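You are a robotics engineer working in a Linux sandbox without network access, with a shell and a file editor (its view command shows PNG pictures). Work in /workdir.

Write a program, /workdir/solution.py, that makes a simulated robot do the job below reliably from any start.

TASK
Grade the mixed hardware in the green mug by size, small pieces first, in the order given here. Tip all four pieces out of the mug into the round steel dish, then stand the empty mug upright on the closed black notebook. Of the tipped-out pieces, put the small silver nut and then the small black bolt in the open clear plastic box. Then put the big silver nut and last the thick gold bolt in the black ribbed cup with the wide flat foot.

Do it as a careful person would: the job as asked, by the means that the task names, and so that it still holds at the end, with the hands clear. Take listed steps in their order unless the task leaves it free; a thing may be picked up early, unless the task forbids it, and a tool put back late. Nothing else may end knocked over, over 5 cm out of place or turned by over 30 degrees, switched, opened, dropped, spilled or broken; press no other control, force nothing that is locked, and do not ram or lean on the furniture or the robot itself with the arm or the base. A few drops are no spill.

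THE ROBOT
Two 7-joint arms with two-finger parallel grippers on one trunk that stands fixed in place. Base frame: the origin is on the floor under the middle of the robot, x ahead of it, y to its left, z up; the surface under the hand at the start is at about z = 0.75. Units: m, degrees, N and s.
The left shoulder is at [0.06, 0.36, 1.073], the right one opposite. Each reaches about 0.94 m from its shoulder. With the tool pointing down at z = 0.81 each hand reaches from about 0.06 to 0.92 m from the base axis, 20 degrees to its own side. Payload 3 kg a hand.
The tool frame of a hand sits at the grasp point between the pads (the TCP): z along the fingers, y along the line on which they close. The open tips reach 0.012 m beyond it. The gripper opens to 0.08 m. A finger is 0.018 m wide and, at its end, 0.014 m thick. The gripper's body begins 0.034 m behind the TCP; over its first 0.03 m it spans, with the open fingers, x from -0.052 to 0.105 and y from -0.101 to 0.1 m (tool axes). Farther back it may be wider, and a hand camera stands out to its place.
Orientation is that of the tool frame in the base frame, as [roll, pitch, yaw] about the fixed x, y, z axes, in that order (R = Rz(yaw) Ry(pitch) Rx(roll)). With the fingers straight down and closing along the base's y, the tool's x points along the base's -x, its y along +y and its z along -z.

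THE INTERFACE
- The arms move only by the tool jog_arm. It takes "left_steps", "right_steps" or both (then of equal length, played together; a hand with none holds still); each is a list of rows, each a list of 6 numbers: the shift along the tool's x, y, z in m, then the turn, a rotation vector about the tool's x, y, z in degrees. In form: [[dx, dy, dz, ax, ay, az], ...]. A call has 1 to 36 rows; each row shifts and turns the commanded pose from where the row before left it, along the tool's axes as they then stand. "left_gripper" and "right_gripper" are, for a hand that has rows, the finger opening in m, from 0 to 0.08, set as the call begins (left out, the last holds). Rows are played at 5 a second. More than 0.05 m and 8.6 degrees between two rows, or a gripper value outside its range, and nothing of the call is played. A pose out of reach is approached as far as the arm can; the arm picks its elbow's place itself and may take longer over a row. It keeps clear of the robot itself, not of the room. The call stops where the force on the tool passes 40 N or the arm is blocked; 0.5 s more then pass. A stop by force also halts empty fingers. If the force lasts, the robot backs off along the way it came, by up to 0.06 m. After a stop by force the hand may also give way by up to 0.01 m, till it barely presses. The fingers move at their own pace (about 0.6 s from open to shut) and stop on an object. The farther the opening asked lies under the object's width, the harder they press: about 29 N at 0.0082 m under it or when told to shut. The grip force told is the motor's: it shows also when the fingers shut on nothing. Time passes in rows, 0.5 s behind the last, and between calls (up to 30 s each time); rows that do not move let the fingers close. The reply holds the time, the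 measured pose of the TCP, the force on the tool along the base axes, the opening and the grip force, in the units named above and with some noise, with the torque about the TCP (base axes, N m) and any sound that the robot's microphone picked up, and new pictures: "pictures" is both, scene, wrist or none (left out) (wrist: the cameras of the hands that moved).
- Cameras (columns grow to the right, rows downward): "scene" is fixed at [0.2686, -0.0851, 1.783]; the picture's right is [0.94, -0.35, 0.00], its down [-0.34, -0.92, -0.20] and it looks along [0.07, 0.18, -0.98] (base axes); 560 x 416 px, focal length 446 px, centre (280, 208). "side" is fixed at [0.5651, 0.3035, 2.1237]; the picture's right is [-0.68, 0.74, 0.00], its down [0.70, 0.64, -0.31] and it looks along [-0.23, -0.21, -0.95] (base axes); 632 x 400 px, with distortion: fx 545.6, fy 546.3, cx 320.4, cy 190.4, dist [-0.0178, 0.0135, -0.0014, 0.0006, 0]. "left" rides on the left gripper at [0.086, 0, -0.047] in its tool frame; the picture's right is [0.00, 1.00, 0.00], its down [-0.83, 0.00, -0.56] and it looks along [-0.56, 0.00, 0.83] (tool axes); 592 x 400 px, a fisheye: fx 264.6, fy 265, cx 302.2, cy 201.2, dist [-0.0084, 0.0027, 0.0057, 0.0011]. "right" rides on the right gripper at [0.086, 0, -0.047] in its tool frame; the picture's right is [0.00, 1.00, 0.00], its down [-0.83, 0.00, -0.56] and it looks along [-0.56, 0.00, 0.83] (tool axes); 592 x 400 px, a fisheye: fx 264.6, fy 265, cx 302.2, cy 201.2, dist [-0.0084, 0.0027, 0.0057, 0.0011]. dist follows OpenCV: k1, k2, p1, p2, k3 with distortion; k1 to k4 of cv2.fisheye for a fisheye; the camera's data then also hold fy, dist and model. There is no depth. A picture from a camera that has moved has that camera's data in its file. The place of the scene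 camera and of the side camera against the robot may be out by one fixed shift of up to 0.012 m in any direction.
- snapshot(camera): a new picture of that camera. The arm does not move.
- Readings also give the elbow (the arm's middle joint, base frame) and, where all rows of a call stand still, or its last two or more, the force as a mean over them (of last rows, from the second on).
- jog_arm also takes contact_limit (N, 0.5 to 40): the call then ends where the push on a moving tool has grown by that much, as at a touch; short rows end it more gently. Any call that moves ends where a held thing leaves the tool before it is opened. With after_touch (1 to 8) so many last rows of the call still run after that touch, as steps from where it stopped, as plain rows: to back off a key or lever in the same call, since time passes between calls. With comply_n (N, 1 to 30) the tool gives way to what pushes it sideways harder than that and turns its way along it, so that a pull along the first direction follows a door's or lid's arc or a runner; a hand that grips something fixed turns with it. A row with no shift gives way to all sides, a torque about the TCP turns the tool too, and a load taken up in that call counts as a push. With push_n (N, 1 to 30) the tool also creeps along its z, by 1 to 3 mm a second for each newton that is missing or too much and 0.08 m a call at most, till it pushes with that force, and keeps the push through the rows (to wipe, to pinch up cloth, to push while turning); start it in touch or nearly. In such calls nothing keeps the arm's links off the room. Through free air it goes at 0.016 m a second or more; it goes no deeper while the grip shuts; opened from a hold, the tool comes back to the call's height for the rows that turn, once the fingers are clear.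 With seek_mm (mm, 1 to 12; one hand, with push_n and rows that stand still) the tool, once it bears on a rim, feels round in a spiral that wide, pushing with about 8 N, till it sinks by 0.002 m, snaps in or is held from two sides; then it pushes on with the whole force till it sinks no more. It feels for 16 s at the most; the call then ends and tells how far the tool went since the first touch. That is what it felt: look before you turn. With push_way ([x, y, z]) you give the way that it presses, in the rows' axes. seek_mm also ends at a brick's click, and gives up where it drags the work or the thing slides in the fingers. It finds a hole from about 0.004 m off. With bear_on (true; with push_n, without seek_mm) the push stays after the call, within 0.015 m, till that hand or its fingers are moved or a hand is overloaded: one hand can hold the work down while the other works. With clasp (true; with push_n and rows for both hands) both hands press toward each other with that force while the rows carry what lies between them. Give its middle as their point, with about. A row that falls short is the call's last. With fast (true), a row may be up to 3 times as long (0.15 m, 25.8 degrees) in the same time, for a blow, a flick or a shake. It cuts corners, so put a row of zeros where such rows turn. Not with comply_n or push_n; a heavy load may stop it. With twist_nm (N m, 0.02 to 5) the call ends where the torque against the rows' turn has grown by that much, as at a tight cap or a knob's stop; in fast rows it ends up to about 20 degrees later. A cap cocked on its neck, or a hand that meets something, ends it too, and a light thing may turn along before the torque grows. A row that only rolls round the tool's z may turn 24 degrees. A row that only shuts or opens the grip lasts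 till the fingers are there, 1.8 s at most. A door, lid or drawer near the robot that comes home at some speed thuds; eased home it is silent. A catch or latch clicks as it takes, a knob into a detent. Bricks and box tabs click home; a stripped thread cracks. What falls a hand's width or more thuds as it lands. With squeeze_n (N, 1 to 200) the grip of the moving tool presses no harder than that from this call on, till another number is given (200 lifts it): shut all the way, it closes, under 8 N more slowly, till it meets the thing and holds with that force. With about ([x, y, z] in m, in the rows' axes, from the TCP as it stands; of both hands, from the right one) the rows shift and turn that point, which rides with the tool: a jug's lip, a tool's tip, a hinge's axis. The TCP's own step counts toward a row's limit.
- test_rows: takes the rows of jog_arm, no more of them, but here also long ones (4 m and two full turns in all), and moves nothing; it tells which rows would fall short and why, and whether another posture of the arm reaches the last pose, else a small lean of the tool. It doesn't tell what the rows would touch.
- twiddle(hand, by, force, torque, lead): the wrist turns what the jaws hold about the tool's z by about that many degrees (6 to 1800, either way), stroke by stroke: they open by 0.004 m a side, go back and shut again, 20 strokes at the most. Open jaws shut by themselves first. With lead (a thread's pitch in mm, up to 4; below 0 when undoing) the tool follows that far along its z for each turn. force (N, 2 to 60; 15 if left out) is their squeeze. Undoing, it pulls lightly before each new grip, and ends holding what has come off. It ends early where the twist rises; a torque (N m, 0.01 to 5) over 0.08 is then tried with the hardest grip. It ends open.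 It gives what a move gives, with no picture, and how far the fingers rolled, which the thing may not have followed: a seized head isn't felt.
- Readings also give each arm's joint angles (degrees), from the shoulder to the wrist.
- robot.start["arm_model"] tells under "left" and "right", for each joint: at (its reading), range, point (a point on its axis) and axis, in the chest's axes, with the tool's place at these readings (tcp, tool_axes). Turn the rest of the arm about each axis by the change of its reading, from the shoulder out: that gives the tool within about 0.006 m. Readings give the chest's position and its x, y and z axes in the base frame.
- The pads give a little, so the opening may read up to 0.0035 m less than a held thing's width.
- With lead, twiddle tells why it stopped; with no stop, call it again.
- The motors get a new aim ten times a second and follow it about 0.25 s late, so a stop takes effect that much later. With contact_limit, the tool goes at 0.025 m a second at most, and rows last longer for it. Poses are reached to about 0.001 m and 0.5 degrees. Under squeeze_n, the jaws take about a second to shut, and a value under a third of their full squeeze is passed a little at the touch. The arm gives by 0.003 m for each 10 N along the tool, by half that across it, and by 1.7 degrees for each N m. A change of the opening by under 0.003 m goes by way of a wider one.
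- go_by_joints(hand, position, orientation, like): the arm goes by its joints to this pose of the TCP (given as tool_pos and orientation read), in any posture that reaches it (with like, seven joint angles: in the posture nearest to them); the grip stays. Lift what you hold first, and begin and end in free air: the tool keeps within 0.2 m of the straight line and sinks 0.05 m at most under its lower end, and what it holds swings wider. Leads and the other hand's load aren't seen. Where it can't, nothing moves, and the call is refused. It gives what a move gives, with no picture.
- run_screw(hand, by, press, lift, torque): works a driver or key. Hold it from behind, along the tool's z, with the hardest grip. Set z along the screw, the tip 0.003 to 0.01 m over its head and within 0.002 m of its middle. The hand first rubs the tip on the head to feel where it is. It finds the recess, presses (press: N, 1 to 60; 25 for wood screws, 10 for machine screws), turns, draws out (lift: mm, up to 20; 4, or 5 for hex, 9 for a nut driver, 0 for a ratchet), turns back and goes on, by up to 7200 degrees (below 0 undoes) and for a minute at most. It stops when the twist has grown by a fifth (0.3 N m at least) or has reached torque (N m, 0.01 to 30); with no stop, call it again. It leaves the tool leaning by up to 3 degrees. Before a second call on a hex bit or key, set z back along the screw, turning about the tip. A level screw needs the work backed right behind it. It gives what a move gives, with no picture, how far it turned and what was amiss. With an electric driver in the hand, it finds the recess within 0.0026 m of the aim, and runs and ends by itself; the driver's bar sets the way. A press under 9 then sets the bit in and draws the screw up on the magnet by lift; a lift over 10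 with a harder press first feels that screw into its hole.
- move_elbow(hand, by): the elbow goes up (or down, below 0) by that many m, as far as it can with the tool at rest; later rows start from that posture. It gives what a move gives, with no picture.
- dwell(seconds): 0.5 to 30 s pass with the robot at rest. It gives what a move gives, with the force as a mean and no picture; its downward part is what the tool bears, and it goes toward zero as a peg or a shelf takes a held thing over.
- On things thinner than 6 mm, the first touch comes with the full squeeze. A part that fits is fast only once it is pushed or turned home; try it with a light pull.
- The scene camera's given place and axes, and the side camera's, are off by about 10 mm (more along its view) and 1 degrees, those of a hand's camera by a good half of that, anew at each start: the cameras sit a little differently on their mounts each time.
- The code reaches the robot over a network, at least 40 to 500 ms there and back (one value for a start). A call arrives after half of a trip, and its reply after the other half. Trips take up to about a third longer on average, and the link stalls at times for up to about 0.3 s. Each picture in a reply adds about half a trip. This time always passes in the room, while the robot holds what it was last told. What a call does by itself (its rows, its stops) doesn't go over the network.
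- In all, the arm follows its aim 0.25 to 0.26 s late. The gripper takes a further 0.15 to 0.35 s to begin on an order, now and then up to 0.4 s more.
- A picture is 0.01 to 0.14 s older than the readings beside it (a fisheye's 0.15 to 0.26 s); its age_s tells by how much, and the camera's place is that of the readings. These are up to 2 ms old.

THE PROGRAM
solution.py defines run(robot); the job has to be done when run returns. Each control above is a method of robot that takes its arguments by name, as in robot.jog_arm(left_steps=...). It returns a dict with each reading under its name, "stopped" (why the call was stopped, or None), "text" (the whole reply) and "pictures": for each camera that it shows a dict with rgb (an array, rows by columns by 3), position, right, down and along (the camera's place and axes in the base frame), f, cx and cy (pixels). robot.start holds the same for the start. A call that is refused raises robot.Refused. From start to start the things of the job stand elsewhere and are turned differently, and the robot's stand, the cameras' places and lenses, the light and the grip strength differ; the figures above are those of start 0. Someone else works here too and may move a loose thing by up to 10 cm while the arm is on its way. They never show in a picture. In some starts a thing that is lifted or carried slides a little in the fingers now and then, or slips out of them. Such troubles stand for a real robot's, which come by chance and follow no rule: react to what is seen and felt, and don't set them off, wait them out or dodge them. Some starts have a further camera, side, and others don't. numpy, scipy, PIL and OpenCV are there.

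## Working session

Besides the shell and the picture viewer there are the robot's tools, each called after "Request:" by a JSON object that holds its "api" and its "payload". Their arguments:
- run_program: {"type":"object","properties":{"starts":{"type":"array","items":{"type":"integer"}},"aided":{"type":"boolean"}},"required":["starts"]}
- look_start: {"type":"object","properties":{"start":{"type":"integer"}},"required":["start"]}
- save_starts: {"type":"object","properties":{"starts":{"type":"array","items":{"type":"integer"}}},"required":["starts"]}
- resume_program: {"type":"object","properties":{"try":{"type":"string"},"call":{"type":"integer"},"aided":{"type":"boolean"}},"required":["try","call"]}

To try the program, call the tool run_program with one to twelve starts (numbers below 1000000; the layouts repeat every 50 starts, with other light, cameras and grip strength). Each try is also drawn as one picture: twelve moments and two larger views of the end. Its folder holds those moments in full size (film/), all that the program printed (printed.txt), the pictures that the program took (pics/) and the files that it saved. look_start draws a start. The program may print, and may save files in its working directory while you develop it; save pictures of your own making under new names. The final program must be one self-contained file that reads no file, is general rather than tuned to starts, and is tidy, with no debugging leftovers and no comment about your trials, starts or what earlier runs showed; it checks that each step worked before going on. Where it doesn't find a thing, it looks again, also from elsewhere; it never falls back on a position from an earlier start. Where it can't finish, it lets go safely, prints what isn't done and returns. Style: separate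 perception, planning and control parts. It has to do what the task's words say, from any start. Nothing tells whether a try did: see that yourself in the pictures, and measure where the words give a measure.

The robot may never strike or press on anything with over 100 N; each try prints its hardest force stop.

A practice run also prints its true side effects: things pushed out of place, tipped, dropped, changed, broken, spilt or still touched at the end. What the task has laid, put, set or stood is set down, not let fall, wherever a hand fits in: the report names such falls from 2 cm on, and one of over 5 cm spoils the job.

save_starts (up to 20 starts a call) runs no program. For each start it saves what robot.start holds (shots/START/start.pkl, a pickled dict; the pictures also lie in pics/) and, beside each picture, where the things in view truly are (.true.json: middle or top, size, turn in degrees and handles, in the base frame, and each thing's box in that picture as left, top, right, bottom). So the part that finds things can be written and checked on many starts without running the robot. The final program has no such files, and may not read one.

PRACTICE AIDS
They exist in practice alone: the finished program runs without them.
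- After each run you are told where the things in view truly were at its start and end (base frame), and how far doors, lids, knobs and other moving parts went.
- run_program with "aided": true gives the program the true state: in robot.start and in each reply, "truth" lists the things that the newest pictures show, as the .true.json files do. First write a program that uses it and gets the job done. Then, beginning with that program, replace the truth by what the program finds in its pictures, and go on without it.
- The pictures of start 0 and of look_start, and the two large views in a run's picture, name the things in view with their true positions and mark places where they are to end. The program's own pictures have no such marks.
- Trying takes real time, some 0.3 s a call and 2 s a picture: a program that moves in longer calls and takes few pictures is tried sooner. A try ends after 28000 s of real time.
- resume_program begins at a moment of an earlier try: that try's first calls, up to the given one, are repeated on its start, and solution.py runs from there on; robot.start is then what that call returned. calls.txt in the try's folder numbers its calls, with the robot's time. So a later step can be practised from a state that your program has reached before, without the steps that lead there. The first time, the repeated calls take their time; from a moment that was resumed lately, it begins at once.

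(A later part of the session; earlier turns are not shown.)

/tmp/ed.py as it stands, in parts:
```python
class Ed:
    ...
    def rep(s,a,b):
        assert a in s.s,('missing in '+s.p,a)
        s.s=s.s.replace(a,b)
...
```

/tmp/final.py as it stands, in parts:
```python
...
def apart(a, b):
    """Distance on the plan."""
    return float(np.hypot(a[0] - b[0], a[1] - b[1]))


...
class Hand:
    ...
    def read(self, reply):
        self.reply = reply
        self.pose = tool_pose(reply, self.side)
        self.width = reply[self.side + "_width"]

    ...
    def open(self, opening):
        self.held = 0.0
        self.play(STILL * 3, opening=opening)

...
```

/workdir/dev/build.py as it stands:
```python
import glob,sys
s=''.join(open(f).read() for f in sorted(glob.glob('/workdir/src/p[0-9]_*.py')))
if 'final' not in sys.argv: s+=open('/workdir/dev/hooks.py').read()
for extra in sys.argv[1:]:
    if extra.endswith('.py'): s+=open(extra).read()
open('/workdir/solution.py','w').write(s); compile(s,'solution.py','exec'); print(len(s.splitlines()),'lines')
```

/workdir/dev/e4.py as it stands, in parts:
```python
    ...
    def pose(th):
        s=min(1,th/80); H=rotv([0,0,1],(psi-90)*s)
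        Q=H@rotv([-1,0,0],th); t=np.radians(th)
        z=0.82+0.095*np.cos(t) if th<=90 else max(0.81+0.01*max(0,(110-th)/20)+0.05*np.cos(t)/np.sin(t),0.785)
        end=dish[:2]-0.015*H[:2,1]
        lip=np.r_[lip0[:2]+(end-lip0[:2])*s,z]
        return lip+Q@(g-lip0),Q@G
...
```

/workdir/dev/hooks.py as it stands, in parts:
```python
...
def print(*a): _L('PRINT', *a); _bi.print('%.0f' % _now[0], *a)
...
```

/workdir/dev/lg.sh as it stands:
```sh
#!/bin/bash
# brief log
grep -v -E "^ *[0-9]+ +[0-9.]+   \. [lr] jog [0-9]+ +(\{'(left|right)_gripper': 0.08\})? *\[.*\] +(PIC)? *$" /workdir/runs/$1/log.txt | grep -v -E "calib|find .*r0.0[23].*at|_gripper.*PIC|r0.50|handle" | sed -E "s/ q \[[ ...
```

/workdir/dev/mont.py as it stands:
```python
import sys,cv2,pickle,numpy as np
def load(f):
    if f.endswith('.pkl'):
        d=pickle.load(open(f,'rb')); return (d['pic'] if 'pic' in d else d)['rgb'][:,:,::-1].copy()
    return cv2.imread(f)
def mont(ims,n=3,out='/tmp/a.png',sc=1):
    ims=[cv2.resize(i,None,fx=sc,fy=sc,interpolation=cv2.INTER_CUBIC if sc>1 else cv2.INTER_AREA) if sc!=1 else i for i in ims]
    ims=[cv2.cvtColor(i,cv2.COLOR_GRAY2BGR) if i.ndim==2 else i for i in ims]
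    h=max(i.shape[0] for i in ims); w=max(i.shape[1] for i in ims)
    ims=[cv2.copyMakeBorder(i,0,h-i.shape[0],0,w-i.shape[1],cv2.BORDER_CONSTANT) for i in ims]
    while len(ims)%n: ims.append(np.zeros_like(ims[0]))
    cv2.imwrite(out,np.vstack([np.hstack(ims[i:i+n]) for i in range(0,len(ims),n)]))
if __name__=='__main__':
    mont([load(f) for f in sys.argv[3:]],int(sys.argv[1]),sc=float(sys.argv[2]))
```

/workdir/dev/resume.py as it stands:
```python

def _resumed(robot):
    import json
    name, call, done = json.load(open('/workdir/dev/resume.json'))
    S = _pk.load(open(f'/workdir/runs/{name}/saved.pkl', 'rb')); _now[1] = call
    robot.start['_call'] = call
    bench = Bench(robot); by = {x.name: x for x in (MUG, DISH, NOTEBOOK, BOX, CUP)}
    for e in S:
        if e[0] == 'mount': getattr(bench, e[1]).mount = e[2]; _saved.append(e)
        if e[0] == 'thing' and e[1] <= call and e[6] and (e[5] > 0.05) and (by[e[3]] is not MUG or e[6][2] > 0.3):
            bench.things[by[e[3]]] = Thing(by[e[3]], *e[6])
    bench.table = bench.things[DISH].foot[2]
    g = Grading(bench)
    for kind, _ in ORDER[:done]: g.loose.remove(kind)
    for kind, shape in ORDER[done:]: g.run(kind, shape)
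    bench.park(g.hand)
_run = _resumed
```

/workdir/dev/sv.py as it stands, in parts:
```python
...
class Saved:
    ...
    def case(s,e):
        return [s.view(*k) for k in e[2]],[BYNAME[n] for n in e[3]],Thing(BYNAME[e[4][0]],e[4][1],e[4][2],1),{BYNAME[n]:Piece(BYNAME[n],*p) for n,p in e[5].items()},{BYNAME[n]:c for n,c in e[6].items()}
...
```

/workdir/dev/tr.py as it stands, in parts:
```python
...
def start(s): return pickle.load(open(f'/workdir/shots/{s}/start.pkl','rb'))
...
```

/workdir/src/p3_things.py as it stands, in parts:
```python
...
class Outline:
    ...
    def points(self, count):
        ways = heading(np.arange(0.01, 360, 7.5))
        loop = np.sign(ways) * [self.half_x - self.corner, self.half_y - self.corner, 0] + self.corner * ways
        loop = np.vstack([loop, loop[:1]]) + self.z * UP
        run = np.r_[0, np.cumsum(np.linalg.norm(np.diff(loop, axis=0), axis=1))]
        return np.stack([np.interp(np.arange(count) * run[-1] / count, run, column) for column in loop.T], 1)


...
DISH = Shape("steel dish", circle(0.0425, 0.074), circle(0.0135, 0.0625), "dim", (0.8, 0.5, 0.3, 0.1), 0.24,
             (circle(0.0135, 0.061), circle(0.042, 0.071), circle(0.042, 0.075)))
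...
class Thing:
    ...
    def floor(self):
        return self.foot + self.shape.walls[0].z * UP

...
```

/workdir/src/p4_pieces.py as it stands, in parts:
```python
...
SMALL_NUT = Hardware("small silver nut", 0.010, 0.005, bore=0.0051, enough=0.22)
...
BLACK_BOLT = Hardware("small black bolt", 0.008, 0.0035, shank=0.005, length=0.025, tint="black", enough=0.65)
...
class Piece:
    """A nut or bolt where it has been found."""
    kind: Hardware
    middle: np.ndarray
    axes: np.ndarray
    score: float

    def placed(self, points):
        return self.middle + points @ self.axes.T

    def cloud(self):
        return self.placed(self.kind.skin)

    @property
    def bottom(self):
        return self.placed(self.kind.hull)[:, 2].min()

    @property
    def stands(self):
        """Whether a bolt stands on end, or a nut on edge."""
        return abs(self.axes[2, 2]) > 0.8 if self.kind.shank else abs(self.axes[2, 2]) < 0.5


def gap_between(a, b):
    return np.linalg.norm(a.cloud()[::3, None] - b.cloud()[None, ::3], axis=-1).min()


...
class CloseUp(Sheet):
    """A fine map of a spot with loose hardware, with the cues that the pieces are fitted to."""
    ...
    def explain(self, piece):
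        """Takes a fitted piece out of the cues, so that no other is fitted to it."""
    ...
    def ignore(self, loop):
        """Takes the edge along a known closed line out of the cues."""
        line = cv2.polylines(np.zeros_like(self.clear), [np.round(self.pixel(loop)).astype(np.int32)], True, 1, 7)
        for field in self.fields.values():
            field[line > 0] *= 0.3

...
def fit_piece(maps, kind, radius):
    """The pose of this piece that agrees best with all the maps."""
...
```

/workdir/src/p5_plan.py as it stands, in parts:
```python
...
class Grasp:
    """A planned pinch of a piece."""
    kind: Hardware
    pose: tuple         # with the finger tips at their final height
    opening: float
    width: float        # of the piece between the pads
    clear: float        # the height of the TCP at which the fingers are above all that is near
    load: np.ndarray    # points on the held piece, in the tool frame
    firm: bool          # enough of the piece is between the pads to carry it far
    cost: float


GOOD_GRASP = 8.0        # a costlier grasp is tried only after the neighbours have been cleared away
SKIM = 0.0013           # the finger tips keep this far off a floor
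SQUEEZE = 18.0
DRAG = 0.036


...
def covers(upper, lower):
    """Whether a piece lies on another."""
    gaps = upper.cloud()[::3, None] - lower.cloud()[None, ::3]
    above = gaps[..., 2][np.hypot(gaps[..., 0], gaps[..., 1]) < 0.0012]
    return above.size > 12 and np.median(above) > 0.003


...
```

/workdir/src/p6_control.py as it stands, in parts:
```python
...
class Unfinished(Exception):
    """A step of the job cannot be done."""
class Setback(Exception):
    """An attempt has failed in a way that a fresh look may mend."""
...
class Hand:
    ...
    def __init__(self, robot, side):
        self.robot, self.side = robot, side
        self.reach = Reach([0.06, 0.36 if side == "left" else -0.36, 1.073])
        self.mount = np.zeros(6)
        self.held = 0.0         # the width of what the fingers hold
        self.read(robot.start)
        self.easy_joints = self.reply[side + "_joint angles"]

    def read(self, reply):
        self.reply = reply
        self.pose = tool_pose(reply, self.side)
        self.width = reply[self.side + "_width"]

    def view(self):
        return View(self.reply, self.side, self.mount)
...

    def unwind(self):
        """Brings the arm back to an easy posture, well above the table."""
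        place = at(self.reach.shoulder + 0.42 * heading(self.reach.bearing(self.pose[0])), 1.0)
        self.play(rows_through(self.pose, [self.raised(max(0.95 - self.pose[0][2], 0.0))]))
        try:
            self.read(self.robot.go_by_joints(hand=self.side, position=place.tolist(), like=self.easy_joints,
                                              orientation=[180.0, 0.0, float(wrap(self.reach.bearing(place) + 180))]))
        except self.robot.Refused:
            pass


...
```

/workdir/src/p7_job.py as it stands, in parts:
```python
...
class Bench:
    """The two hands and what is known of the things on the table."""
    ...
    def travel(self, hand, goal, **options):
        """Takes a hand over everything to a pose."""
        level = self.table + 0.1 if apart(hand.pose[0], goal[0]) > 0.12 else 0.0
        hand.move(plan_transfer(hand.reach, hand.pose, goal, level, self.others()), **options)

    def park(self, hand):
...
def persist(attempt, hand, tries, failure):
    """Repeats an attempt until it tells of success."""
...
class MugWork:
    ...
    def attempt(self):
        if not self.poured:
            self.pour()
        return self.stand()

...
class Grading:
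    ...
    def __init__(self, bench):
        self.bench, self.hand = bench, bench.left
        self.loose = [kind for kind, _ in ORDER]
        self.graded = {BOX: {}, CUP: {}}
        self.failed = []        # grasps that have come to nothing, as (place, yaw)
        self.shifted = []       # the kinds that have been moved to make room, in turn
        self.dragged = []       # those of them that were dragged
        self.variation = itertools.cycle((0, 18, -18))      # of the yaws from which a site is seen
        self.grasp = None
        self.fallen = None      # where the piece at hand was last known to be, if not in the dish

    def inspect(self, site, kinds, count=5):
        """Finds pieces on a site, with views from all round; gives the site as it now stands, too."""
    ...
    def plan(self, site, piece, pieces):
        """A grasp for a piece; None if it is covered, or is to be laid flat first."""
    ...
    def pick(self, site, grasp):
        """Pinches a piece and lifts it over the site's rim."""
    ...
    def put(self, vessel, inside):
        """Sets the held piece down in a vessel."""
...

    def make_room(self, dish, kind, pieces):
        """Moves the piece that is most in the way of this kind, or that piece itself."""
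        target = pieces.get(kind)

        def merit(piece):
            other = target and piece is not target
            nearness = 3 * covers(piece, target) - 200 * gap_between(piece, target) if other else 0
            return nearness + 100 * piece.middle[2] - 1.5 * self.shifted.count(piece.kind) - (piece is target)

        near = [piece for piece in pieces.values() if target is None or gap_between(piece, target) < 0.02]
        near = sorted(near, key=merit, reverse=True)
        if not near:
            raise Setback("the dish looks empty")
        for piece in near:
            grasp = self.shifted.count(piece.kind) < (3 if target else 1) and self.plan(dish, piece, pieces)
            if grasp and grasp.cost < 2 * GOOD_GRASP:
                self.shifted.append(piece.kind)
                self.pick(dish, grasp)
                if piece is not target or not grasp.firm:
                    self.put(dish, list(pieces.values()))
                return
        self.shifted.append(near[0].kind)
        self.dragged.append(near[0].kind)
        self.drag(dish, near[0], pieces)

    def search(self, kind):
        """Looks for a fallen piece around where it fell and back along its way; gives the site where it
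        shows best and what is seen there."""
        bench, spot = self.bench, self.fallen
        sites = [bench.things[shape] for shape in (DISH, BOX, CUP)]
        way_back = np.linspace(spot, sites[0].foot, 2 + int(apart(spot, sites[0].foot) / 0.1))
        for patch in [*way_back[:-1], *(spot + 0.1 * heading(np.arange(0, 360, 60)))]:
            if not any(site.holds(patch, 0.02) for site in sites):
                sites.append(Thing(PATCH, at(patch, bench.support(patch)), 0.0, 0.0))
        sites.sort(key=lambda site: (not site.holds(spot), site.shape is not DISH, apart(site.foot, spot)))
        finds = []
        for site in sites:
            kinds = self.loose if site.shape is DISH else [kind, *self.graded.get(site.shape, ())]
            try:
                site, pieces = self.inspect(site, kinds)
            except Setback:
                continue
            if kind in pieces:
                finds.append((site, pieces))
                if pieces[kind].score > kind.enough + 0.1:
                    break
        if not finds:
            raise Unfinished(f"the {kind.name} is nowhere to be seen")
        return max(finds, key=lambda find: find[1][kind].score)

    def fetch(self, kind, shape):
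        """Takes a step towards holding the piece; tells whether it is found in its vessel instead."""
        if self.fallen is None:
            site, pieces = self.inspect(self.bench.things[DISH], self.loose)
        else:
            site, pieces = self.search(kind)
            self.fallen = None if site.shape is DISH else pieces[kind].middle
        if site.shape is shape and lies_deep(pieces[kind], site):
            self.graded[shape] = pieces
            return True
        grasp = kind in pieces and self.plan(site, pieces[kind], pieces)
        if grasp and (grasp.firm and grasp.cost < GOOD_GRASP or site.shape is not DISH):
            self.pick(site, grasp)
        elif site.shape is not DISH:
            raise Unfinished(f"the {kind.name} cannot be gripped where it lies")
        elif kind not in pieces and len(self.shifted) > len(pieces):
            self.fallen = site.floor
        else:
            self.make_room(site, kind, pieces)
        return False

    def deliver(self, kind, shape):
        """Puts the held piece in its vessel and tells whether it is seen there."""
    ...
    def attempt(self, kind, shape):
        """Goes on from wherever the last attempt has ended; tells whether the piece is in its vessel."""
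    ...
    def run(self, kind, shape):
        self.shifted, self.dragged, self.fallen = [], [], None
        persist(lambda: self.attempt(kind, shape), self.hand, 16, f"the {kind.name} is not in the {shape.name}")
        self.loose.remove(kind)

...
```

View /tmp/a.png

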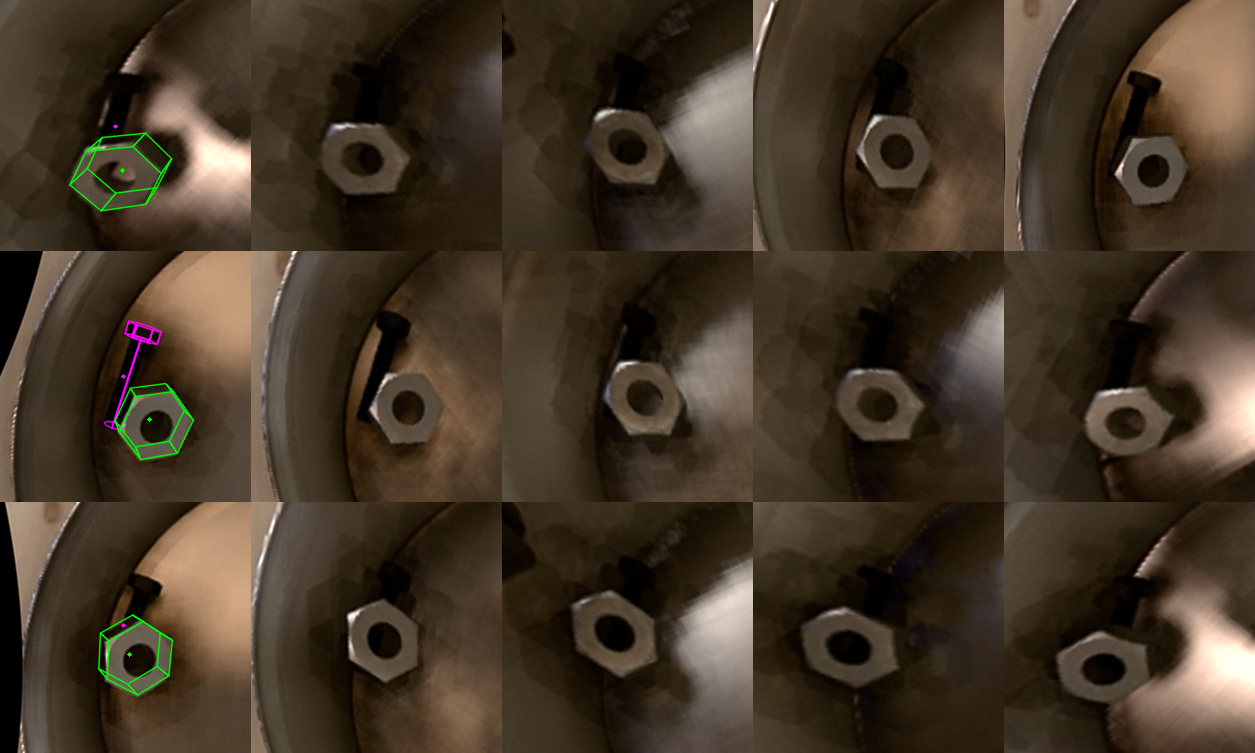

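```bash
cd /workdir && cat > dev/t32.py <<'E'
# outcome of pinches by kind/firm/cost
import re,glob,collections
R=[]
for f in sorted(glob.glob('runs/0[12][0-9]_start*/log.txt')):
    run=f.split('/')[1]
    if run<'017' or run[:3] in('019',): continue
    L=open(f).read().splitlines(); last=None
    for i,l in enumerate(L):
        m=re.search(r'grasp (.*?) (firm)? ?cost ([-0-9.]+) width ([0-9.]+) open ([0-9.]+) at .* lean (\d+)',l)
        if m and i+2<len(L) and ' . l jog' in L[i+1] and 'PIC' in L[i+1]:
            nxt=L[i+1:i+9]; txt='\n'.join(nxt)
            cut=[k for k,x in enumerate(nxt) if 'PRINT' in x or 'find ' in x or 'release' in x]
            end=nxt[cut[0]] if cut else ''
            if 'has moved' in end: continue
            miss='missed' in end
            shut="'left_gripper': 0.0}" in '\n'.join(nxt[:cut[0] if cut else 9])
            R.append((m[1],bool(m[2]),float(m[3]),('ok' if not miss else 'shut-miss' if shut else 'landed'),run,l.split()[0]))
def tab(key):
    c=collections.defaultdict(collections.Counter)
    for r in R: c[key(r)][r[3]]+=1
    for k in sorted(c): print(k,dict(c[k]))
tab(lambda r:(r[1],min(int(max(r[2],0)//2)*2,10)))
print(); tab(lambda r:(r[0],r[1]))
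print([ (r[0][:9],r[2],r[3],r[4],r[5]) for r in R if not r[1]])
E
python3 dev/t32.py; grep -c DRAG runs/0[12]*/log.txt | grep -v ":0"
```

```text
(False, 4) {'shut-miss': 3, 'ok': 6}
(False, 6) {'ok': 7, 'shut-miss': 3}
(False, 8) {'shut-miss': 4, 'ok': 7}
(False, 10) {'shut-miss': 5, 'landed': 3, 'ok': 5}
(True, 0) {'ok': 204, 'landed': 3, 'shut-miss': 1}
(True, 2) {'ok': 37}
(True, 4) {'landed': 4, 'ok': 30, 'shut-miss': 1}
(True, 6) {'ok': 7, 'landed': 4}
(True, 8) {'ok': 2, 'landed': 1}

('big silver nut', False) {'ok': 10, 'shut-miss': 3}
('big silver nut', True) {'ok': 72, 'landed': 5}
('small black bolt', False) {'landed': 3, 'shut-miss': 8, 'ok': 5}
('small black bolt', True) {'ok': 64, 'landed': 1, 'shut-miss': 1}
('small silver nut', False) {'ok': 5}
('small silver nut', True) {'ok': 63, 'landed': 4}
('thick gold bolt', False) {'shut-miss': 4, 'ok': 5}
('thick gold bolt', True) {'landed': 2, 'ok': 81, 'shut-miss': 1}
[('thick gol', 5.7, 'shut-miss', '017_start26', '56'), ('thick gol', 10.9, 'shut-miss', '017_start26', '81'), ('thick gol', 9.7, 'shut-miss', '017_start26', '92'), ('small sil', 8.0, 'ok', '018_start30', '29'), ('big silve', 4.4, 'ok', '018_start31', '48'), ('small bla', 11.9, 'landed', '018_start32', '70'), ('small bla', 15.8, 'landed', '018_start32', '80'), ('big silve', 5.4, 'shut-miss', '018_start33', '47'), ('big silve', 5.4, 'ok', '018_start34', '80'), ('small bla', 13.1, 'landed', '021_start21', '122'), ('thick gol', 9.6, 'ok', '021_start21', '315'), ('thick gol', 8.9, 'shut-miss', '021_start38', '68'), ('thick gol', 10.0, 'ok', '021_start38', '140'), ('small bla', 9.4, 'shut-miss', '022_start32', '103'), ('small bla', 11.1, 'shut-miss', '022_start32', '115'), ('big silve', 4.6, 'ok', '022_start83', '121'), ('thick gol', 6.2, 'ok', '023_start100',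 '48'), ('small bla', 6.9, 'ok', '023_start101', '72'), ('big silve', 4.7, 'ok', '023_start101', '86'), ('big silve', 10.9, 'ok', '023_start103', '48'), ('small bla', 7.9, 'ok', '023_start104', '58'), ('big silve', 4.2, 'ok', '023_start104', '90'), ('thick gol', 13.1, 'ok', '023_start106', '30'), ('small bla', 9.3, 'ok', '023_start106', '76'), ('big silve', 4.8, 'ok', '024_start102', '51'), ('small bla', 7.2, 'shut-miss', '024_start112', '65'), ('small bla', 10.8, 'ok', '024_start112', '76'), ('small sil', 7.4, 'ok', '024_start125', '33'), ('small bla', 11.9, 'shut-miss', '024_start125', '83'), ('small bla', 13.4, 'ok', '024_start125', '103'), ('thick gol', 6.6, 'ok', '024_start135', '87'), ('small sil', 6.1, 'ok', '024_start139', '45'), ('small bla', 8.4, 'shut-miss', '025_start152', '60'), ('big silve', 9.7, 'ok', '025_start156', '30'), ('big silve', 8.5, 'ok', '025_start181', '48'), ('small bla', 7.4, 'shut-miss', '025_start181', '63'), ('small sil', 8.3, 'ok', '026_start200', '30'), ('small bla', 7.5, 'shut-miss', '026_start207', '62'), ('small sil', 7.9, 'ok', '026_start215', '30'), ('small bla', 10.2, 'shut-miss', '026_start215', '72'), ('big silve', 8.9, 'ok', '026_start215', '102'), ('big silve', 5.1, 'shut-miss', '026_start217', '58'), ('big silve', 13.0, 'shut-miss', '026_start217', '69')]
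runs/011_start6/log.txt:1
runs/012_start6/log.txt:4
runs/014_start0/log.txt:1
runs/014_start1/log.txt:1
runs/015_start10/log.txt:3
runs/015_start11/log.txt:1
runs/015_start12/log.txt:3
runs/015_start2/log.txt:3
runs/015_start5/log.txt:2
runs/015_start9/log.txt:1
runs/016_start16/log.txt:1
runs/016_start17/log.txt:1
runs/016_start19/log.txt:1
runs/017_start20/log.txt:2
runs/017_start25/log.txt:1
runs/017_start26/log.txt:1
runs/018_start28/log.txt:1
runs/018_start32/log.txt:2
runs/020_start35/log.txt:1
runs/021_start21/log.txt:1
runs/022_start32/log.txt:1
runs/024_start102/log.txt:1
runs/024_start125/log.txt:3
runs/025_start156/log.txt:1
runs/025_start173/log.txt:1
runs/025_start176/log.txt:1
runs/025_start181/log.txt:1
runs/026_start207/log.txt:1
runs/026_start209/log.txt:1
runs/026_start215/log.txt:1
runs/026_start219/log.txt:1
```

```bash
cd /workdir/dev && cat > t33.py <<'E'
# refit inspections of the dish in which a piece was unseen, with no threshold
from sv import *
out=[]
runs=sorted(f.split('/')[3] for f in glob.glob('/workdir/runs/0[12][0-9]_start*/saved.pkl'))
runs=[r for r in runs if r>='017' and r[:3] not in ('019','020','021','022')][int(sys.argv[1])::2]
for run in runs:
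    s=Saved(run)
    for e in s.pieces:
        if e[4][0]!='steel dish' or len(e[5])==len(e[3]): continue
        V,K,site,F,T=s.case(e)
        maps=[CloseUp(v,site.floor,0.091) for v in V]
        for m in maps:
            m.ignore(site.foot+site.shape.base.points(90))
            for p in F.values(): m.explain(p)
        for k in K:
            if k in F or T[k] is None: continue
            p=fit_piece(maps,k,0.061)
            near=min([(np.linalg.norm(q.cloud()[:,:2]-T[k][:2],axis=1).min(),q.kind.name[:9],np.degrees(np.arccos(abs(q.axes[2,2])*.9999)),(q.middle[2]-site.floor[2])*1e3) for q in F.values()],default=(1,'',0,0))
            print(run,e[1],k.name[:11],'score %.2f/%.2f err %.0f r %.0f near %.0f %s tilt %.0f z %.1f'%(p.score,k.enough,1e3*np.linalg.norm(p.middle-T[k]),1e3*apart(T[k],site.foot),near[0]*1e3,*near[1:]),flush=True)
E
(OMP_NUM_THREADS=1 python3 t33.py 0 > /tmp/u0.txt &  OMP_NUM_THREADS=1 python3 t33.py 1 > /tmp/u1.txt; wait); cat /tmp/u0.txt /tmp/u1.txt | sort | head -60
```

```text
025_start152 40 small black score 0.64/0.65 err 2 r 17 near 5 big silve tilt 34 z 8.6
025_start152 50 small black score 0.61/0.65 err 6 r 17 near 5 big silve tilt 38 z 9.3
025_start152 71 small black score 0.57/0.65 err 9 r 15 near 3 big silve tilt 37 z 9.2
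025_start152 89 small black score 0.61/0.65 err 6 r 14 near 4 big silve tilt 29 z 7.8
026_start217 30 small black score 0.63/0.65 err 1 r 56 near 3 big silve tilt 23 z 7.2
026_start217 48 small black score 0.61/0.65 err 1 r 55 near 2 big silve tilt 24 z 7.3
026_start217 80 small black score 0.57/0.65 err 2 r 58 near 1 big silve tilt 31 z 8.3
026_start217 85 small black score 0.52/0.65 err 6 r 58 near 1 big silve tilt 32 z 8.5
```

```bash
cd /workdir/dev && cat > t34.py <<'E'
# false-fit level of the black bolt / small nut in dishes where they are absent
from sv import *
runs=sorted(f.split('/')[3] for f in glob.glob('/workdir/runs/02[3-6]_start*/saved.pkl'))[int(sys.argv[1])::2]
B=[];N=[]
for run in runs:
    s=Saved(run)
    es=[e for e in s.pieces if e[4][0]=='steel dish' and 'small black bolt' not in e[3]][:1]
    for e in es:
        V,K,site,F,T=s.case(e)
        maps=[CloseUp(v,site.floor,0.091) for v in V]
        for m in maps:
            m.ignore(site.foot+site.shape.base.points(90))
            for p in F.values(): m.explain(p)
        B.append(fit_piece(maps,BLACK_BOLT,0.061).score); N.append(fit_piece(maps,SMALL_NUT,0.061).score)
print('bolt',np.sort(np.round(B,2)).tolist()); print('nut',np.sort(np.round(N,2)).tolist())
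E
(OMP_NUM_THREADS=1 python3 t34.py 0 > /tmp/u0.txt &  OMP_NUM_THREADS=1 python3 t34.py 1 > /tmp/u1.txt; wait); cat /tmp/u0.txt /tmp/u1.txt
cd .. ; for k in "small black bolt" "small silver nut" "big silver nut" "thick gold bolt"; do for s in "steel dish" "clear box" "black cup"; do echo -n "$k / $s: "; cat runs/02[3-6]*/log.txt | grep "piece $s | $k [0-9]" | sed -E "s/.*\| $k ([0-9.]+).*/\1/" | sort -n | head -8 | tr '\n' ' '; echo; done; done
```

```text
bolt [0.17, 0.24, 0.27, 0.3, 0.32, 0.35, 0.36, 0.37, 0.37, 0.37, 0.41, 0.44, 0.45, 0.45, 0.47, 0.49, 0.53]
nut [0.11, 0.12, 0.13, 0.13, 0.14, 0.14, 0.15, 0.15, 0.15, 0.17, 0.17, 0.17, 0.17, 0.19, 0.19, 0.2, 0.22]
bolt [0.21, 0.22, 0.24, 0.29, 0.31, 0.32, 0.33, 0.34, 0.35, 0.37, 0.38, 0.38, 0.42, 0.44, 0.45, 0.45, 0.59]
nut [0.1, 0.11, 0.11, 0.12, 0.13, 0.13, 0.13, 0.14, 0.15, 0.15, 0.15, 0.16, 0.17, 0.17, 0.17, 0.19, 0.2]
small black bolt / steel dish: 0.66 0.68 0.68 0.71 0.71 0.74 0.75 0.77 
small black bolt / clear box: 0.87 0.92 0.95 0.98 0.98 1.00 1.01 1.01 
small black bolt / black cup: 
small silver nut / steel dish: 0.25 0.32 0.35 0.35 0.36 0.36 0.37 0.37 
small silver nut / clear box: 0.26 0.26 0.26 0.28 0.28 0.29 0.29 0.29 
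small silver nut / black cup: 
big silver nut / steel dish: 0.23 0.25 0.26 0.27 0.27 0.27 0.27 0.28 
big silver nut / clear box: 
big silver nut / black cup: 0.26 0.27 0.28 0.29 0.30 0.30 0.30 0.31 
thick gold bolt / steel dish: 0.74 0.76 0.78 0.78 0.79 0.80 0.81 0.81 
thick gold bolt / clear box: 
thick gold bolt / black cup: 0.87 0.95 0.97 0.98 0.98 0.99 1.00 1.01 
```

```bash
cd /workdir && cat > dev/t35.py <<'E'
# outcome of drags: true displacement of the dragged piece
import re,glob,pickle,numpy as np
for f in sorted(glob.glob('runs/0[12][0-9]_start*/log.txt')):
    run=f.split('/')[1]
    if run<'016': continue
    D=[(int(l.split()[0]),re.search(r'DRAG (.*?) (\(|None)',l)[1]) for l in open(f) if 'DRAG' in l]
    if not D: continue
    P=[e for e in pickle.load(open(f'runs/{run}/saved.pkl','rb')) if e[0]=='pieces' and e[4][0]=='steel dish']
    for c,k in D:
        a=[e for e in P if e[1]<=c][-1]; b=[e for e in P if e[1]>c][:1]
        if not b or a[6][k] is None or k not in b[0][6]: continue
        b=b[0]; r=lambda e:1e3*np.linalg.norm((e[6][k]-e[4][1])[:2]); t=lambda e:np.degrees(np.arccos(.9999*abs(e[5][k][1][2,2]))) if k in e[5] else -1
        print(run[:3],run[9:],c,k[:9],'r %.0f->%.0f tilt %.0f->%.0f moved %.0f'%(r(a),r(b),t(a),t(b),1e3*np.linalg.norm(a[6][k]-b[6][k])))
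E
OMP_NUM_THREADS=1 python3 dev/t35.py
```

```text
016 16 29 thick gol r 41->15 tilt 85->85 moved 36
016 17 181 big silve r 54->27 tilt 84->82 moved 31
016 19 86 small bla r 57->46 tilt 89->88 moved 35
017 20 83 thick gol r 32->5 tilt 1->1 moved 37
017 20 92 thick gol r 5->20 tilt 1->85 moved 28
017 25 83 thick gol r 36->11 tilt 1->87 moved 28
017 26 29 small sil r 47->47 tilt 88->88 moved 0
018 28 83 thick gol r 33->10 tilt 1->84 moved 27
018 32 61 small bla r 54->54 tilt 85->88 moved 35
018 32 90 small bla r 54->32 tilt 88->87 moved 35
020 35 96 thick gol r 40->19 tilt 1->87 moved 27
021 21 132 small bla r 48->34 tilt 88->86 moved 36
022 32 126 small bla r 55->37 tilt 84->85 moved 31
024 102 65 small bla r 52->37 tilt 88->85 moved 34
024 125 65 thick gol r 38->31 tilt 87->1 moved 38
024 125 74 small bla r 57->54 tilt 86->87 moved 35
024 125 94 thick gol r 30->15 tilt 1->87 moved 28
025 156 76 small bla r 53->44 tilt 88->85 moved 33
025 173 48 small bla r 55->32 tilt 88->87 moved 35
025 176 30 small sil r 54->54 tilt 4->1 moved 0
025 181 74 small bla r 54->42 tilt 85->84 moved 17
026 207 73 small bla r 55->34 tilt 88->90 moved 34
026 209 44 small sil r 51->28 tilt 1->4 moved 26
026 215 63 small bla r 59->48 tilt 1->84 moved 21
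026 219 62 thick gol r 33->34 tilt 86->86 moved 33
```

```bash
cd /workdir && grep -H "slipped" runs/01[4-9]*/log.txt runs/02[3-6]*/log.txt | sed -E 's/runs\/|\/log.txt//g; s/ +/ /g; s/PRINT//; s/: it has slipped.*//; s/ is not in.*| does not stand.*//' | tr '\n' ';'; echo; dev/lg.sh 024_start126 120 | grep -B3 -A3 "slipped" | cut -c1-120 | head -40
```

```text
015_start8: 11 61.6  the mug;016_start17: 96 358.0  the big silver nut;016_start17:118 428.0  the big silver nut;016_start17:129 462.6  the big silver nut;016_start17:140 497.3  the big silver nut;023_start102: 14 67.5  the mug;023_start104: 13 68.0  the mug;024_start126: 45 184.9  the small silver nut;024_start126: 63 252.4  the small black bolt;024_start126: 98 373.9  the thick gold bolt;025_start152: 13 65.4  the mug;
40 . l 7 c: 3.0 [412.8 -44.8 778.1] w13.7 STOP7
42 . l 3 g: 0.0 [413.3 -44.6 780.2] w9.4 
44 . l 17 [453.5 259.6 878.9] w0.0 PIC STOP14
45 PRINT the small nut is not in the clear box: it has slipped from the fingers; trying again
50 piece clear box | small nut 0.43 tilt 1 at [-12. -47.5 2.6] err [0.6 0.3 -0.1]
55 piece black bolt 1.07 tilt 92 at [-26.8 -1.1 3.8] err [0.6 0.1 0.6]
55 piece big nut 0.35 tilt 93 at [21.1 -31.1 8.6] err [0.5 0.1 0.3]
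--
61 find clear box 1 r0.12 z750 0.40 at [434. 284.8] err [-0. -0.2]
61 release clear box at [0.5 -0. 25.5] tips 13.5 lean 0 0.9s
62 . l 13 [438.7 281.5 855.3] w0.0 PIC STOP9
63 PRINT the black bolt is not in the clear box: it has slipped from the fingers; trying again
68 piece clear box | black bolt 1.02 tilt 97 at [4.6 -47.8 4.1] err [0.6 0. 0.3]
68 piece clear box | small nut 0.44 tilt 2 at [-12.4 -47.5 3.9] err [0.6 0.3 1.1]
73 piece big nut 0.36 tilt 87 at [20.9 -31.7 8.6] err [1.1 0.3 0.3]
--
94 . l 8 c: 3.0 [389.5 -31.1 777.5] w28.8 
95 . l 3 g: 0.0 [389.4 -31.1 777.5] w13.7 
97 . l 21 [512.3 13.2 850.7] w0.1 PIC STOP7
98 PRINT the gold bolt is not in the black cup: it has slipped from the fingers; trying again
103 piece table | gold bolt 0.69 tilt 94 at [22. -26. 5.5] err [0.7 0.2 0.7]
103 grasp gold bolt firm cost 0.1 width 8.3 open 18.4 at [532.7 -13.8 763.6] lean 0 0.3s
105 . l 2 c: 3.0 [532.4 -14.5 777.2] w18.3 
```

```bash
cd /workdir && grep -B7 -A3 "fallen short" runs/026_start214/log.txt | grep " \. " | sed -E "s/ f \[[^]]*\]//; s/ +/ /g" | cut -c1-130; python3 - <<'E'
import pickle,re,glob,numpy as np
s=pickle.load(open('shots/0/start.pkl','rb'))
m=s['arm_model']['left']; J=m['joints'] if isinstance(m,dict) and 'joints' in m else m
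rng=np.array([j['range'] for j in J]); print(rng.tolist())
for f in sorted(glob.glob('runs/02[3-6]_start*/log.txt')):
    Q=[(int(l.split()[0]),np.array(re.search(r' q \[(.*?)\]',l)[1].split(),float)) for l in open(f) if ' . l ' in l]
    q=np.array([x[1] for x in Q]); mar=np.minimum(q-rng[:,0],rng[:,1]-q)
    bad=[(Q[i][0],int(mar[i].argmin())+1) for i in range(len(q)) if mar[i].min()<6]
    flip=[Q[i][0] for i in range(len(q)) if q[i,1]<-45]
    if bad or flip: print(f.split('/')[1],'near limit',bad[:6],len(bad),'| q2<-45:',flip[:1],len(flip))
E
```

```text
 69 287.3 . l jog 5 {'contact_limit': 3.0} [424.1 38.5 794.2] w28.4 q [ 152 -51 -116 133 -72 47 22] 
 70 289.7 . l jog 9 {'contact_limit': 3.0} [422.9 37.3 777.2] w28.4 q [ 154 -52 -119 132 -74 46 23] 
 71 292.2 . l jog 3 {'left_gripper': 0.0} [422.9 37.2 777.2] w7.6 q [ 154 -52 -119 132 -74 46 23] 
 72 293.5 . l jog 3 [424.2 38.4 810.7] w7.6 q [ 150 -49 -114 134 -69 48 20] 
 73 296.9 . l jog 17 [703. 17.6 848.6] w7.6 q [164 -90 -92 75 -90 90 8] PIC 
 74 298.2 . l jog 3 [702.9 17.3 849. ] w7.6 q [164 -90 -92 75 -90 90 8] 
 75 299.1 . l jog 1 [668.7 24.1 851.6] w7.6 q [156 -87 -95 88 -86 84 11] 
 76 300.3 . l jog 3 [668.9 22.6 948.4] w7.6 q [156 -78 -92 86 -77 88 10] 
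 77 305.1 . l go_ 0 [ 427.7 157.2 1000.1] w7.6 q [ 19 -17 10 148 4 48 -3] 
 78 309.2 . l jog 17 [737.5 12.3 845.5] w7.6 q [ 24 58 7 61 -11 65 -16] PIC Traceback (most recent call last):
  File "<stdin>", line 4, in <module>
TypeError: string indices must be integers, not 'str'
```

```bash
cd /workdir && cat > dev/t36.py <<'E'
import pickle,re,glob,sys,numpy as np
s=pickle.load(open('shots/0/start.pkl','rb'))
m=s['arm_model']['left']
if len(sys.argv)<2: print({k:(type(v).__name__,len(v)) for k,v in m.items()})
rng=np.array(m['range']) if 'range' in m else np.array([v['range'] for v in m.values() if isinstance(v,dict) and 'range' in v]); print(rng.tolist())
for f in sorted(glob.glob('runs/'+(sys.argv[1] if len(sys.argv)>1 else '02[3-6]')+'_start*/log.txt')):
    Q=[(int(l.split()[0]),np.array(re.search(r' q \[(.*?)\]',l)[1].split(),float)) for l in open(f) if ' . l ' in l]
    q=np.array([x[1] for x in Q]); mar=np.minimum(q-rng[:,0],rng[:,1]-q)
    bad=[(Q[i][0],int(mar[i].argmin())+1) for i in range(len(q)) if mar[i].min()<4]
    flip=[Q[i][0] for i in range(len(q)) if abs(q[i,2])>90]
    if bad or flip: print(f.split('/')[1],'near limit',bad[:4],len(bad),'| |q3|>90:',flip[:1],len(flip))
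E
python3 dev/t36.py
```

```text
{'at': ('list', 7), 'range': ('list', 7), 'point': ('list', 7), 'axis': ('list', 7), 'slides': ('list', 7), 'tcp': ('list', 3), 'tool_axes': ('list', 3)}
[[-164.0, 164.0], [-99.0, 99.0], [-164.0, 164.0], [6.0, 174.0], [-164.0, 164.0], [-33.0, 179.0], [-209.0, 119.0]]
023_start103 near limit [(92, 1)] 1 | |q3|>90: [76] 36
023_start55 near limit [] 0 | |q3|>90: [83] 12
025_start162 near limit [(62, 1), (63, 1), (64, 1)] 3 | |q3|>90: [62] 4
025_start181 near limit [] 0 | |q3|>90: [116] 17
025_start189 near limit [] 0 | |q3|>90: [38] 16
026_start207 near limit [] 0 | |q3|>90: [88] 7
026_start214 near limit [(73, 1), (74, 1)] 2 | |q3|>90: [63] 14
026_start218 near limit [] 0 | |q3|>90: [112] 1
```

```bash
cd /workdir && cat > dev/t37.py <<'E'
import re,glob,numpy as np
A=[]
for f in sorted(glob.glob('runs/02[3-6]_start*/log.txt')):
    Q=[(int(l.split()[0]),np.array(re.search(r' q \[(.*?)\]',l)[1].split(),float),np.array(re.search(r'\[([-0-9. ]+)\] w',l)[1].split(),float)) for l in open(f) if ' . l ' in l]
    fl=[i for i in range(len(Q)) if abs(Q[i][1][2])>90]
    if fl:
        i=fl[0]; print(f.split('/')[1],' | '.join('%d %s %s'%(Q[k][0],Q[k][2][:2].astype(int),Q[k][1][:3].astype(int)) for k in range(i-2,i+2) if k<len(Q)))
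    else: A+= [q[1] for q in Q]
A=np.array(A); print(np.percentile(A,[0,.5,2,50,98,99.5,100],axis=0).astype(int).T[:4])
E
python3 dev/t37.py
```

```text
023_start103 74 [402 357] [ 72  -2 -72] | 75 [358 344] [ 74 -23 -76] | 76 [377  84] [ 140  -37 -112] | 77 [375  57] [ 152  -33 -114]
023_start55 81 [312 195] [-30 -18  74] | 82 [315 226] [-42 -24  77] | 83 [437  46] [-83 -36 123] | 84 [425  21] [-84 -34 128]
025_start162 60 [306 191] [ 88 -12 -58] | 61 [259 220] [102 -30 -72] | 62 [282 -89] [ 164  -76 -101] | 63 [285 -99] [164 -99 -92]
025_start181 114 [625 -13] [ 6 42 31] | 115 [249 125] [-20 -11  79] | 116 [260  90] [-33 -20 105] | 117 [282  76] [-39 -35 106]
025_start189 36 [403 383] [-58 -15  59] | 37 [386 379] [-68 -13  75] | 38 [387 380] [-126  -19  139] | 39 [387 380] [-126  -19  139]
026_start207 86 [283 -59] [109  33 -40] | 87 [283 -57] [115  28 -47] | 88 [343 230] [ 145   31 -109] | 89 [315 226] [138  27 -98]
026_start214 61 [399 341] [ 74  -3 -71] | 62 [351 337] [ 73 -28 -76] | 63 [423  42] [ 153  -38 -117] | 64 [437  17] [ 158  -48 -114]
026_start218 110 [779  83] [ 50  75 -53] | 111 [736 109] [ 56  58 -42] | 112 [399 497] [  93   58 -130]
[[-59 -33 -16  33 100 110 128]
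 [-42 -37 -20  20  59  64  68]
 [-65 -57 -51   1  37  43  84]
 [ 59  61  66 140 168 169 169]]
```

```bash
cd /workdir && python3 - <<'E'
import sys; sys.path.insert(0,'/workdir/dev')
from ed import Ed
with Ed('src/p6_control.py') as e:
    e.rep('''        self.easy_joints = self.reply[side + "_joint angles"]
''','''        self.easy_joints = self.joints
        self.shoulder_range = robot.start["arm_model"][side]["range"][0]
''')
    e.rep('''        self.width = reply[self.side + "_width"]
''','''        self.width = reply[self.side + "_width"]
        self.joints = reply[self.side + "_joint angles"]
''')
    e.rep('''    def unwind(self):
''','''    @property
    def wound_up(self):
        """Whether the shoulder has swung round to near the end of its range."""
        return not self.shoulder_range[0] + 28 < self.joints[0] < self.shoulder_range[1] - 28

    def unwind(self):
''')
with Ed('src/p7_job.py') as e:
    e.rep('''        """Takes a hand over everything to a pose."""
''','''        """Takes a hand over everything to a pose."""
        if hand.wound_up and not hand.held:
            hand.unwind()
''')
    e.rep('''        self.shifted = []       # the kinds that have been moved to make room, in turn
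        self.dragged = []       # those of them that were dragged
''','''        self.shifted = []       # the kinds that the hand has tried to move to make room, in turn
        self.dragged = []       # those of them that were dragged
        self.lay = {}           # where each kind lay in the dish before that
''')
    e.rep('''        self.fallen = None      # where the piece at hand was last known to be, if not in the dish
''','''        self.fallen = None      # where the piece at hand was last known to be, if not in the dish
        self.searched = []      # the spots around which it has been looked for in vain
''')
    e.cut('''    def make_room(self, dish, kind, pieces):''','''        self.shifted.append(near[0].kind)''','''    def in_the_way(self, kind, pieces):
        """The pieces that keep the fingers from this kind, itself included; if it is unseen, all that may
        hide it. The likeliest to help when moved comes first."""
        target = pieces.get(kind)

        def merit(piece):
            other = target and piece is not target
            nearness = 3 * covers(piece, target) - 200 * gap_between(piece, target) if other else 0
            return nearness + 100 * piece.middle[2] - 1.5 * self.shifted.count(piece.kind) - (piece is target)

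        def matters(piece):
            lay = self.lay.setdefault(piece.kind, piece.middle)
            return gap_between(piece, target) < 0.02 if target else apart(piece.middle, lay) < 0.015

        return sorted(filter(matters, pieces.values()), key=merit, reverse=True)

    def make_room(self, dish, kind, near, pieces):
        """Moves one of the near pieces into the open. An awkward pinch takes turns with dragging."""
        for piece in near:
            grasp, tries = self.plan(dish, piece, pieces), self.shifted.count(piece.kind)
            if grasp and (grasp.good and tries < 4 or grasp.cost < 2 * GOOD_GRASP and tries % 2 == 0):
                self.shifted.append(piece.kind)
                self.pick(dish, grasp)
                if piece.kind is not kind or not grasp.firm:
                    self.put(dish, list(pieces.values()))
                return
''')
    e.rep('''        if not finds:
            raise Unfinished(f"the {kind.name} is nowhere to be seen")
''','''        if not finds:
            self.searched.append(spot)
            self.fallen, self.lay = None, {}
            raise (Setback if len(self.searched) < 3 else Unfinished)(f"the {kind.name} is nowhere to be seen")
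''')
    e.cut('''        if grasp and (grasp.firm and grasp.cost < GOOD_GRASP or site.shape is not DISH):''','''        return False

    def deliver''','''        if grasp and (grasp.good or site.shape is not DISH):
            self.pick(site, grasp)
        elif site.shape is not DISH:
            raise Setback(f"the {kind.name} cannot be gripped where it lies")
        elif near := self.in_the_way(kind, pieces):
            self.make_room(site, kind, near, pieces)
        else:
            self.fallen = self.searched[-1] if self.searched else site.floor
''')
    e.rep('''        self.shifted, self.dragged, self.fallen = [], [], None
        persist(lambda: self.attempt(kind, shape), self.hand, 16, f"the {kind.name} is not in the {shape.name}")
''','''        self.shifted, self.dragged, self.lay, self.fallen, self.searched = [], [], {}, None, []
        persist(lambda: self.attempt(kind, shape), self.hand, 24, f"the {kind.name} is not in the {shape.name}")
''')
with Ed('src/p5_plan.py') as e:
    e.rep('''    cost: float


GOOD_GRASP''','''    cost: float

    @property
    def good(self):
        return self.firm and self.cost < GOOD_GRASP


GOOD_GRASP''')
E
cat dev/ed.py; sed -n '/def in_the_way/,/def deliver/p' src/p7_job.py
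```

```text
class Ed:
    def __init__(s,p): s.p='/workdir/'+p; s.s=open(s.p).read()
    def __enter__(s): return s
    def __exit__(s,e,*a):
        if e is None: open(s.p,'w').write(s.s)
    def rep(s,a,b):
        assert a in s.s,('missing in '+s.p,a)
        s.s=s.s.replace(a,b)
    def cut(s,a,b,new):
        i=s.s.index(a); j=s.s.index(b,i+1) if b else len(s.s)
        s.s=s.s[:i]+new+s.s[j:]
    def in_the_way(self, kind, pieces):
        """The pieces that keep the fingers from this kind, itself included; if it is unseen, all that may
        hide it. The likeliest to help when moved comes first."""
        target = pieces.get(kind)

        def merit(piece):
            other = target and piece is not target
            nearness = 3 * covers(piece, target) - 200 * gap_between(piece, target) if other else 0
            return nearness + 100 * piece.middle[2] - 1.5 * self.shifted.count(piece.kind) - (piece is target)

        def matters(piece):
            lay = self.lay.setdefault(piece.kind, piece.middle)
            return gap_between(piece, target) < 0.02 if target else apart(piece.middle, lay) < 0.015

        return sorted(filter(matters, pieces.values()), key=merit, reverse=True)

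    def make_room(self, dish, kind, near, pieces):
        """Moves one of the near pieces into the open. An awkward pinch takes turns with dragging."""
        for piece in near:
            grasp, tries = self.plan(dish, piece, pieces), self.shifted.count(piece.kind)
            if grasp and (grasp.good and tries < 4 or grasp.cost < 2 * GOOD_GRASP and tries % 2 == 0):
                self.shifted.append(piece.kind)
                self.pick(dish, grasp)
                if piece.kind is not kind or not grasp.firm:
                    self.put(dish, list(pieces.values()))
                return
        self.shifted.append(near[0].kind)
        self.dragged.append(near[0].kind)
        self.drag(dish, near[0], pieces)

    def search(self, kind):
        """Looks for a fallen piece around where it fell and back along its way; gives the site where it
        shows best and what is seen there."""
        bench, spot = self.bench, self.fallen
        sites = [bench.things[shape] for shape in (DISH, BOX, CUP)]
        way_back = np.linspace(spot, sites[0].foot, 2 + int(apart(spot, sites[0].foot) / 0.1))
        for patch in [*way_back[:-1], *(spot + 0.1 * heading(np.arange(0, 360, 60)))]:
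            if not any(site.holds(patch, 0.02) for site in sites):
                sites.append(Thing(PATCH, at(patch, bench.support(patch)), 0.0, 0.0))
        sites.sort(key=lambda site: (not site.holds(spot), site.shape is not DISH, apart(site.foot, spot)))
        finds = []
        for site in sites:
            kinds = self.loose if site.shape is DISH else [kind, *self.graded.get(site.shape, ())]
            try:
                site, pieces = self.inspect(site, kinds)
            except Setback:
                continue
            if kind in pieces:
                finds.append((site, pieces))
                if pieces[kind].score > kind.enough + 0.1:
                    break
        if not finds:
            self.searched.append(spot)
            self.fallen, self.lay = None, {}
            raise (Setback if len(self.searched) < 3 else Unfinished)(f"the {kind.name} is nowhere to be seen")
        return max(finds, key=lambda find: find[1][kind].score)

    def fetch(self, kind, shape):
        """Takes a step towards holding the piece; tells whether it is found in its vessel instead."""
        if self.fallen is None:
            site, pieces = self.inspect(self.bench.things[DISH], self.loose)
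        else:
            site, pieces = self.search(kind)
            self.fallen = None if site.shape is DISH else pieces[kind].middle
        if site.shape is shape and lies_deep(pieces[kind], site):
            self.graded[shape] = pieces
            return True
        grasp = kind in pieces and self.plan(site, pieces[kind], pieces)
        if grasp and (grasp.good or site.shape is not DISH):
            self.pick(site, grasp)
        elif site.shape is not DISH:
            raise Setback(f"the {kind.name} cannot be gripped where it lies")
        elif near := self.in_the_way(kind, pieces):
            self.make_room(site, kind, near, pieces)
        else:
            self.fallen = self.searched[-1] if self.searched else site.floor
        return False

    def deliver(self, kind, shape):
```

```bash
cd /workdir && python3 - <<'E'
import sys; sys.path.insert(0,'/workdir/dev')
from ed import Ed
with Ed('src/p7_job.py') as e:
    e.cut('''        def matters(piece):''','''    def make_room''','''        self.lay = {piece.kind: piece.middle for piece in pieces.values()} | self.lay
        if target:
            near = [piece for piece in pieces.values() if gap_between(piece, target) < 0.02]
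        else:
            near = [piece for piece in pieces.values() if apart(piece.middle, self.lay[piece.kind]) < 0.015]
        return sorted(near, key=merit, reverse=True)

''')
with Ed('dev/resume.py') as e:
    e.rep("    bench = Bench(robot);","    robot.start.setdefault('arm_model', _pk.load(open('/workdir/shots/0/start.pkl', 'rb'))['arm_model'])\n    bench = Bench(robot);")
E
echo '["026_start217",75,1]' > dev/resume.json && python3 dev/build.py dev/resume.py
```

```text
1758 lines
```

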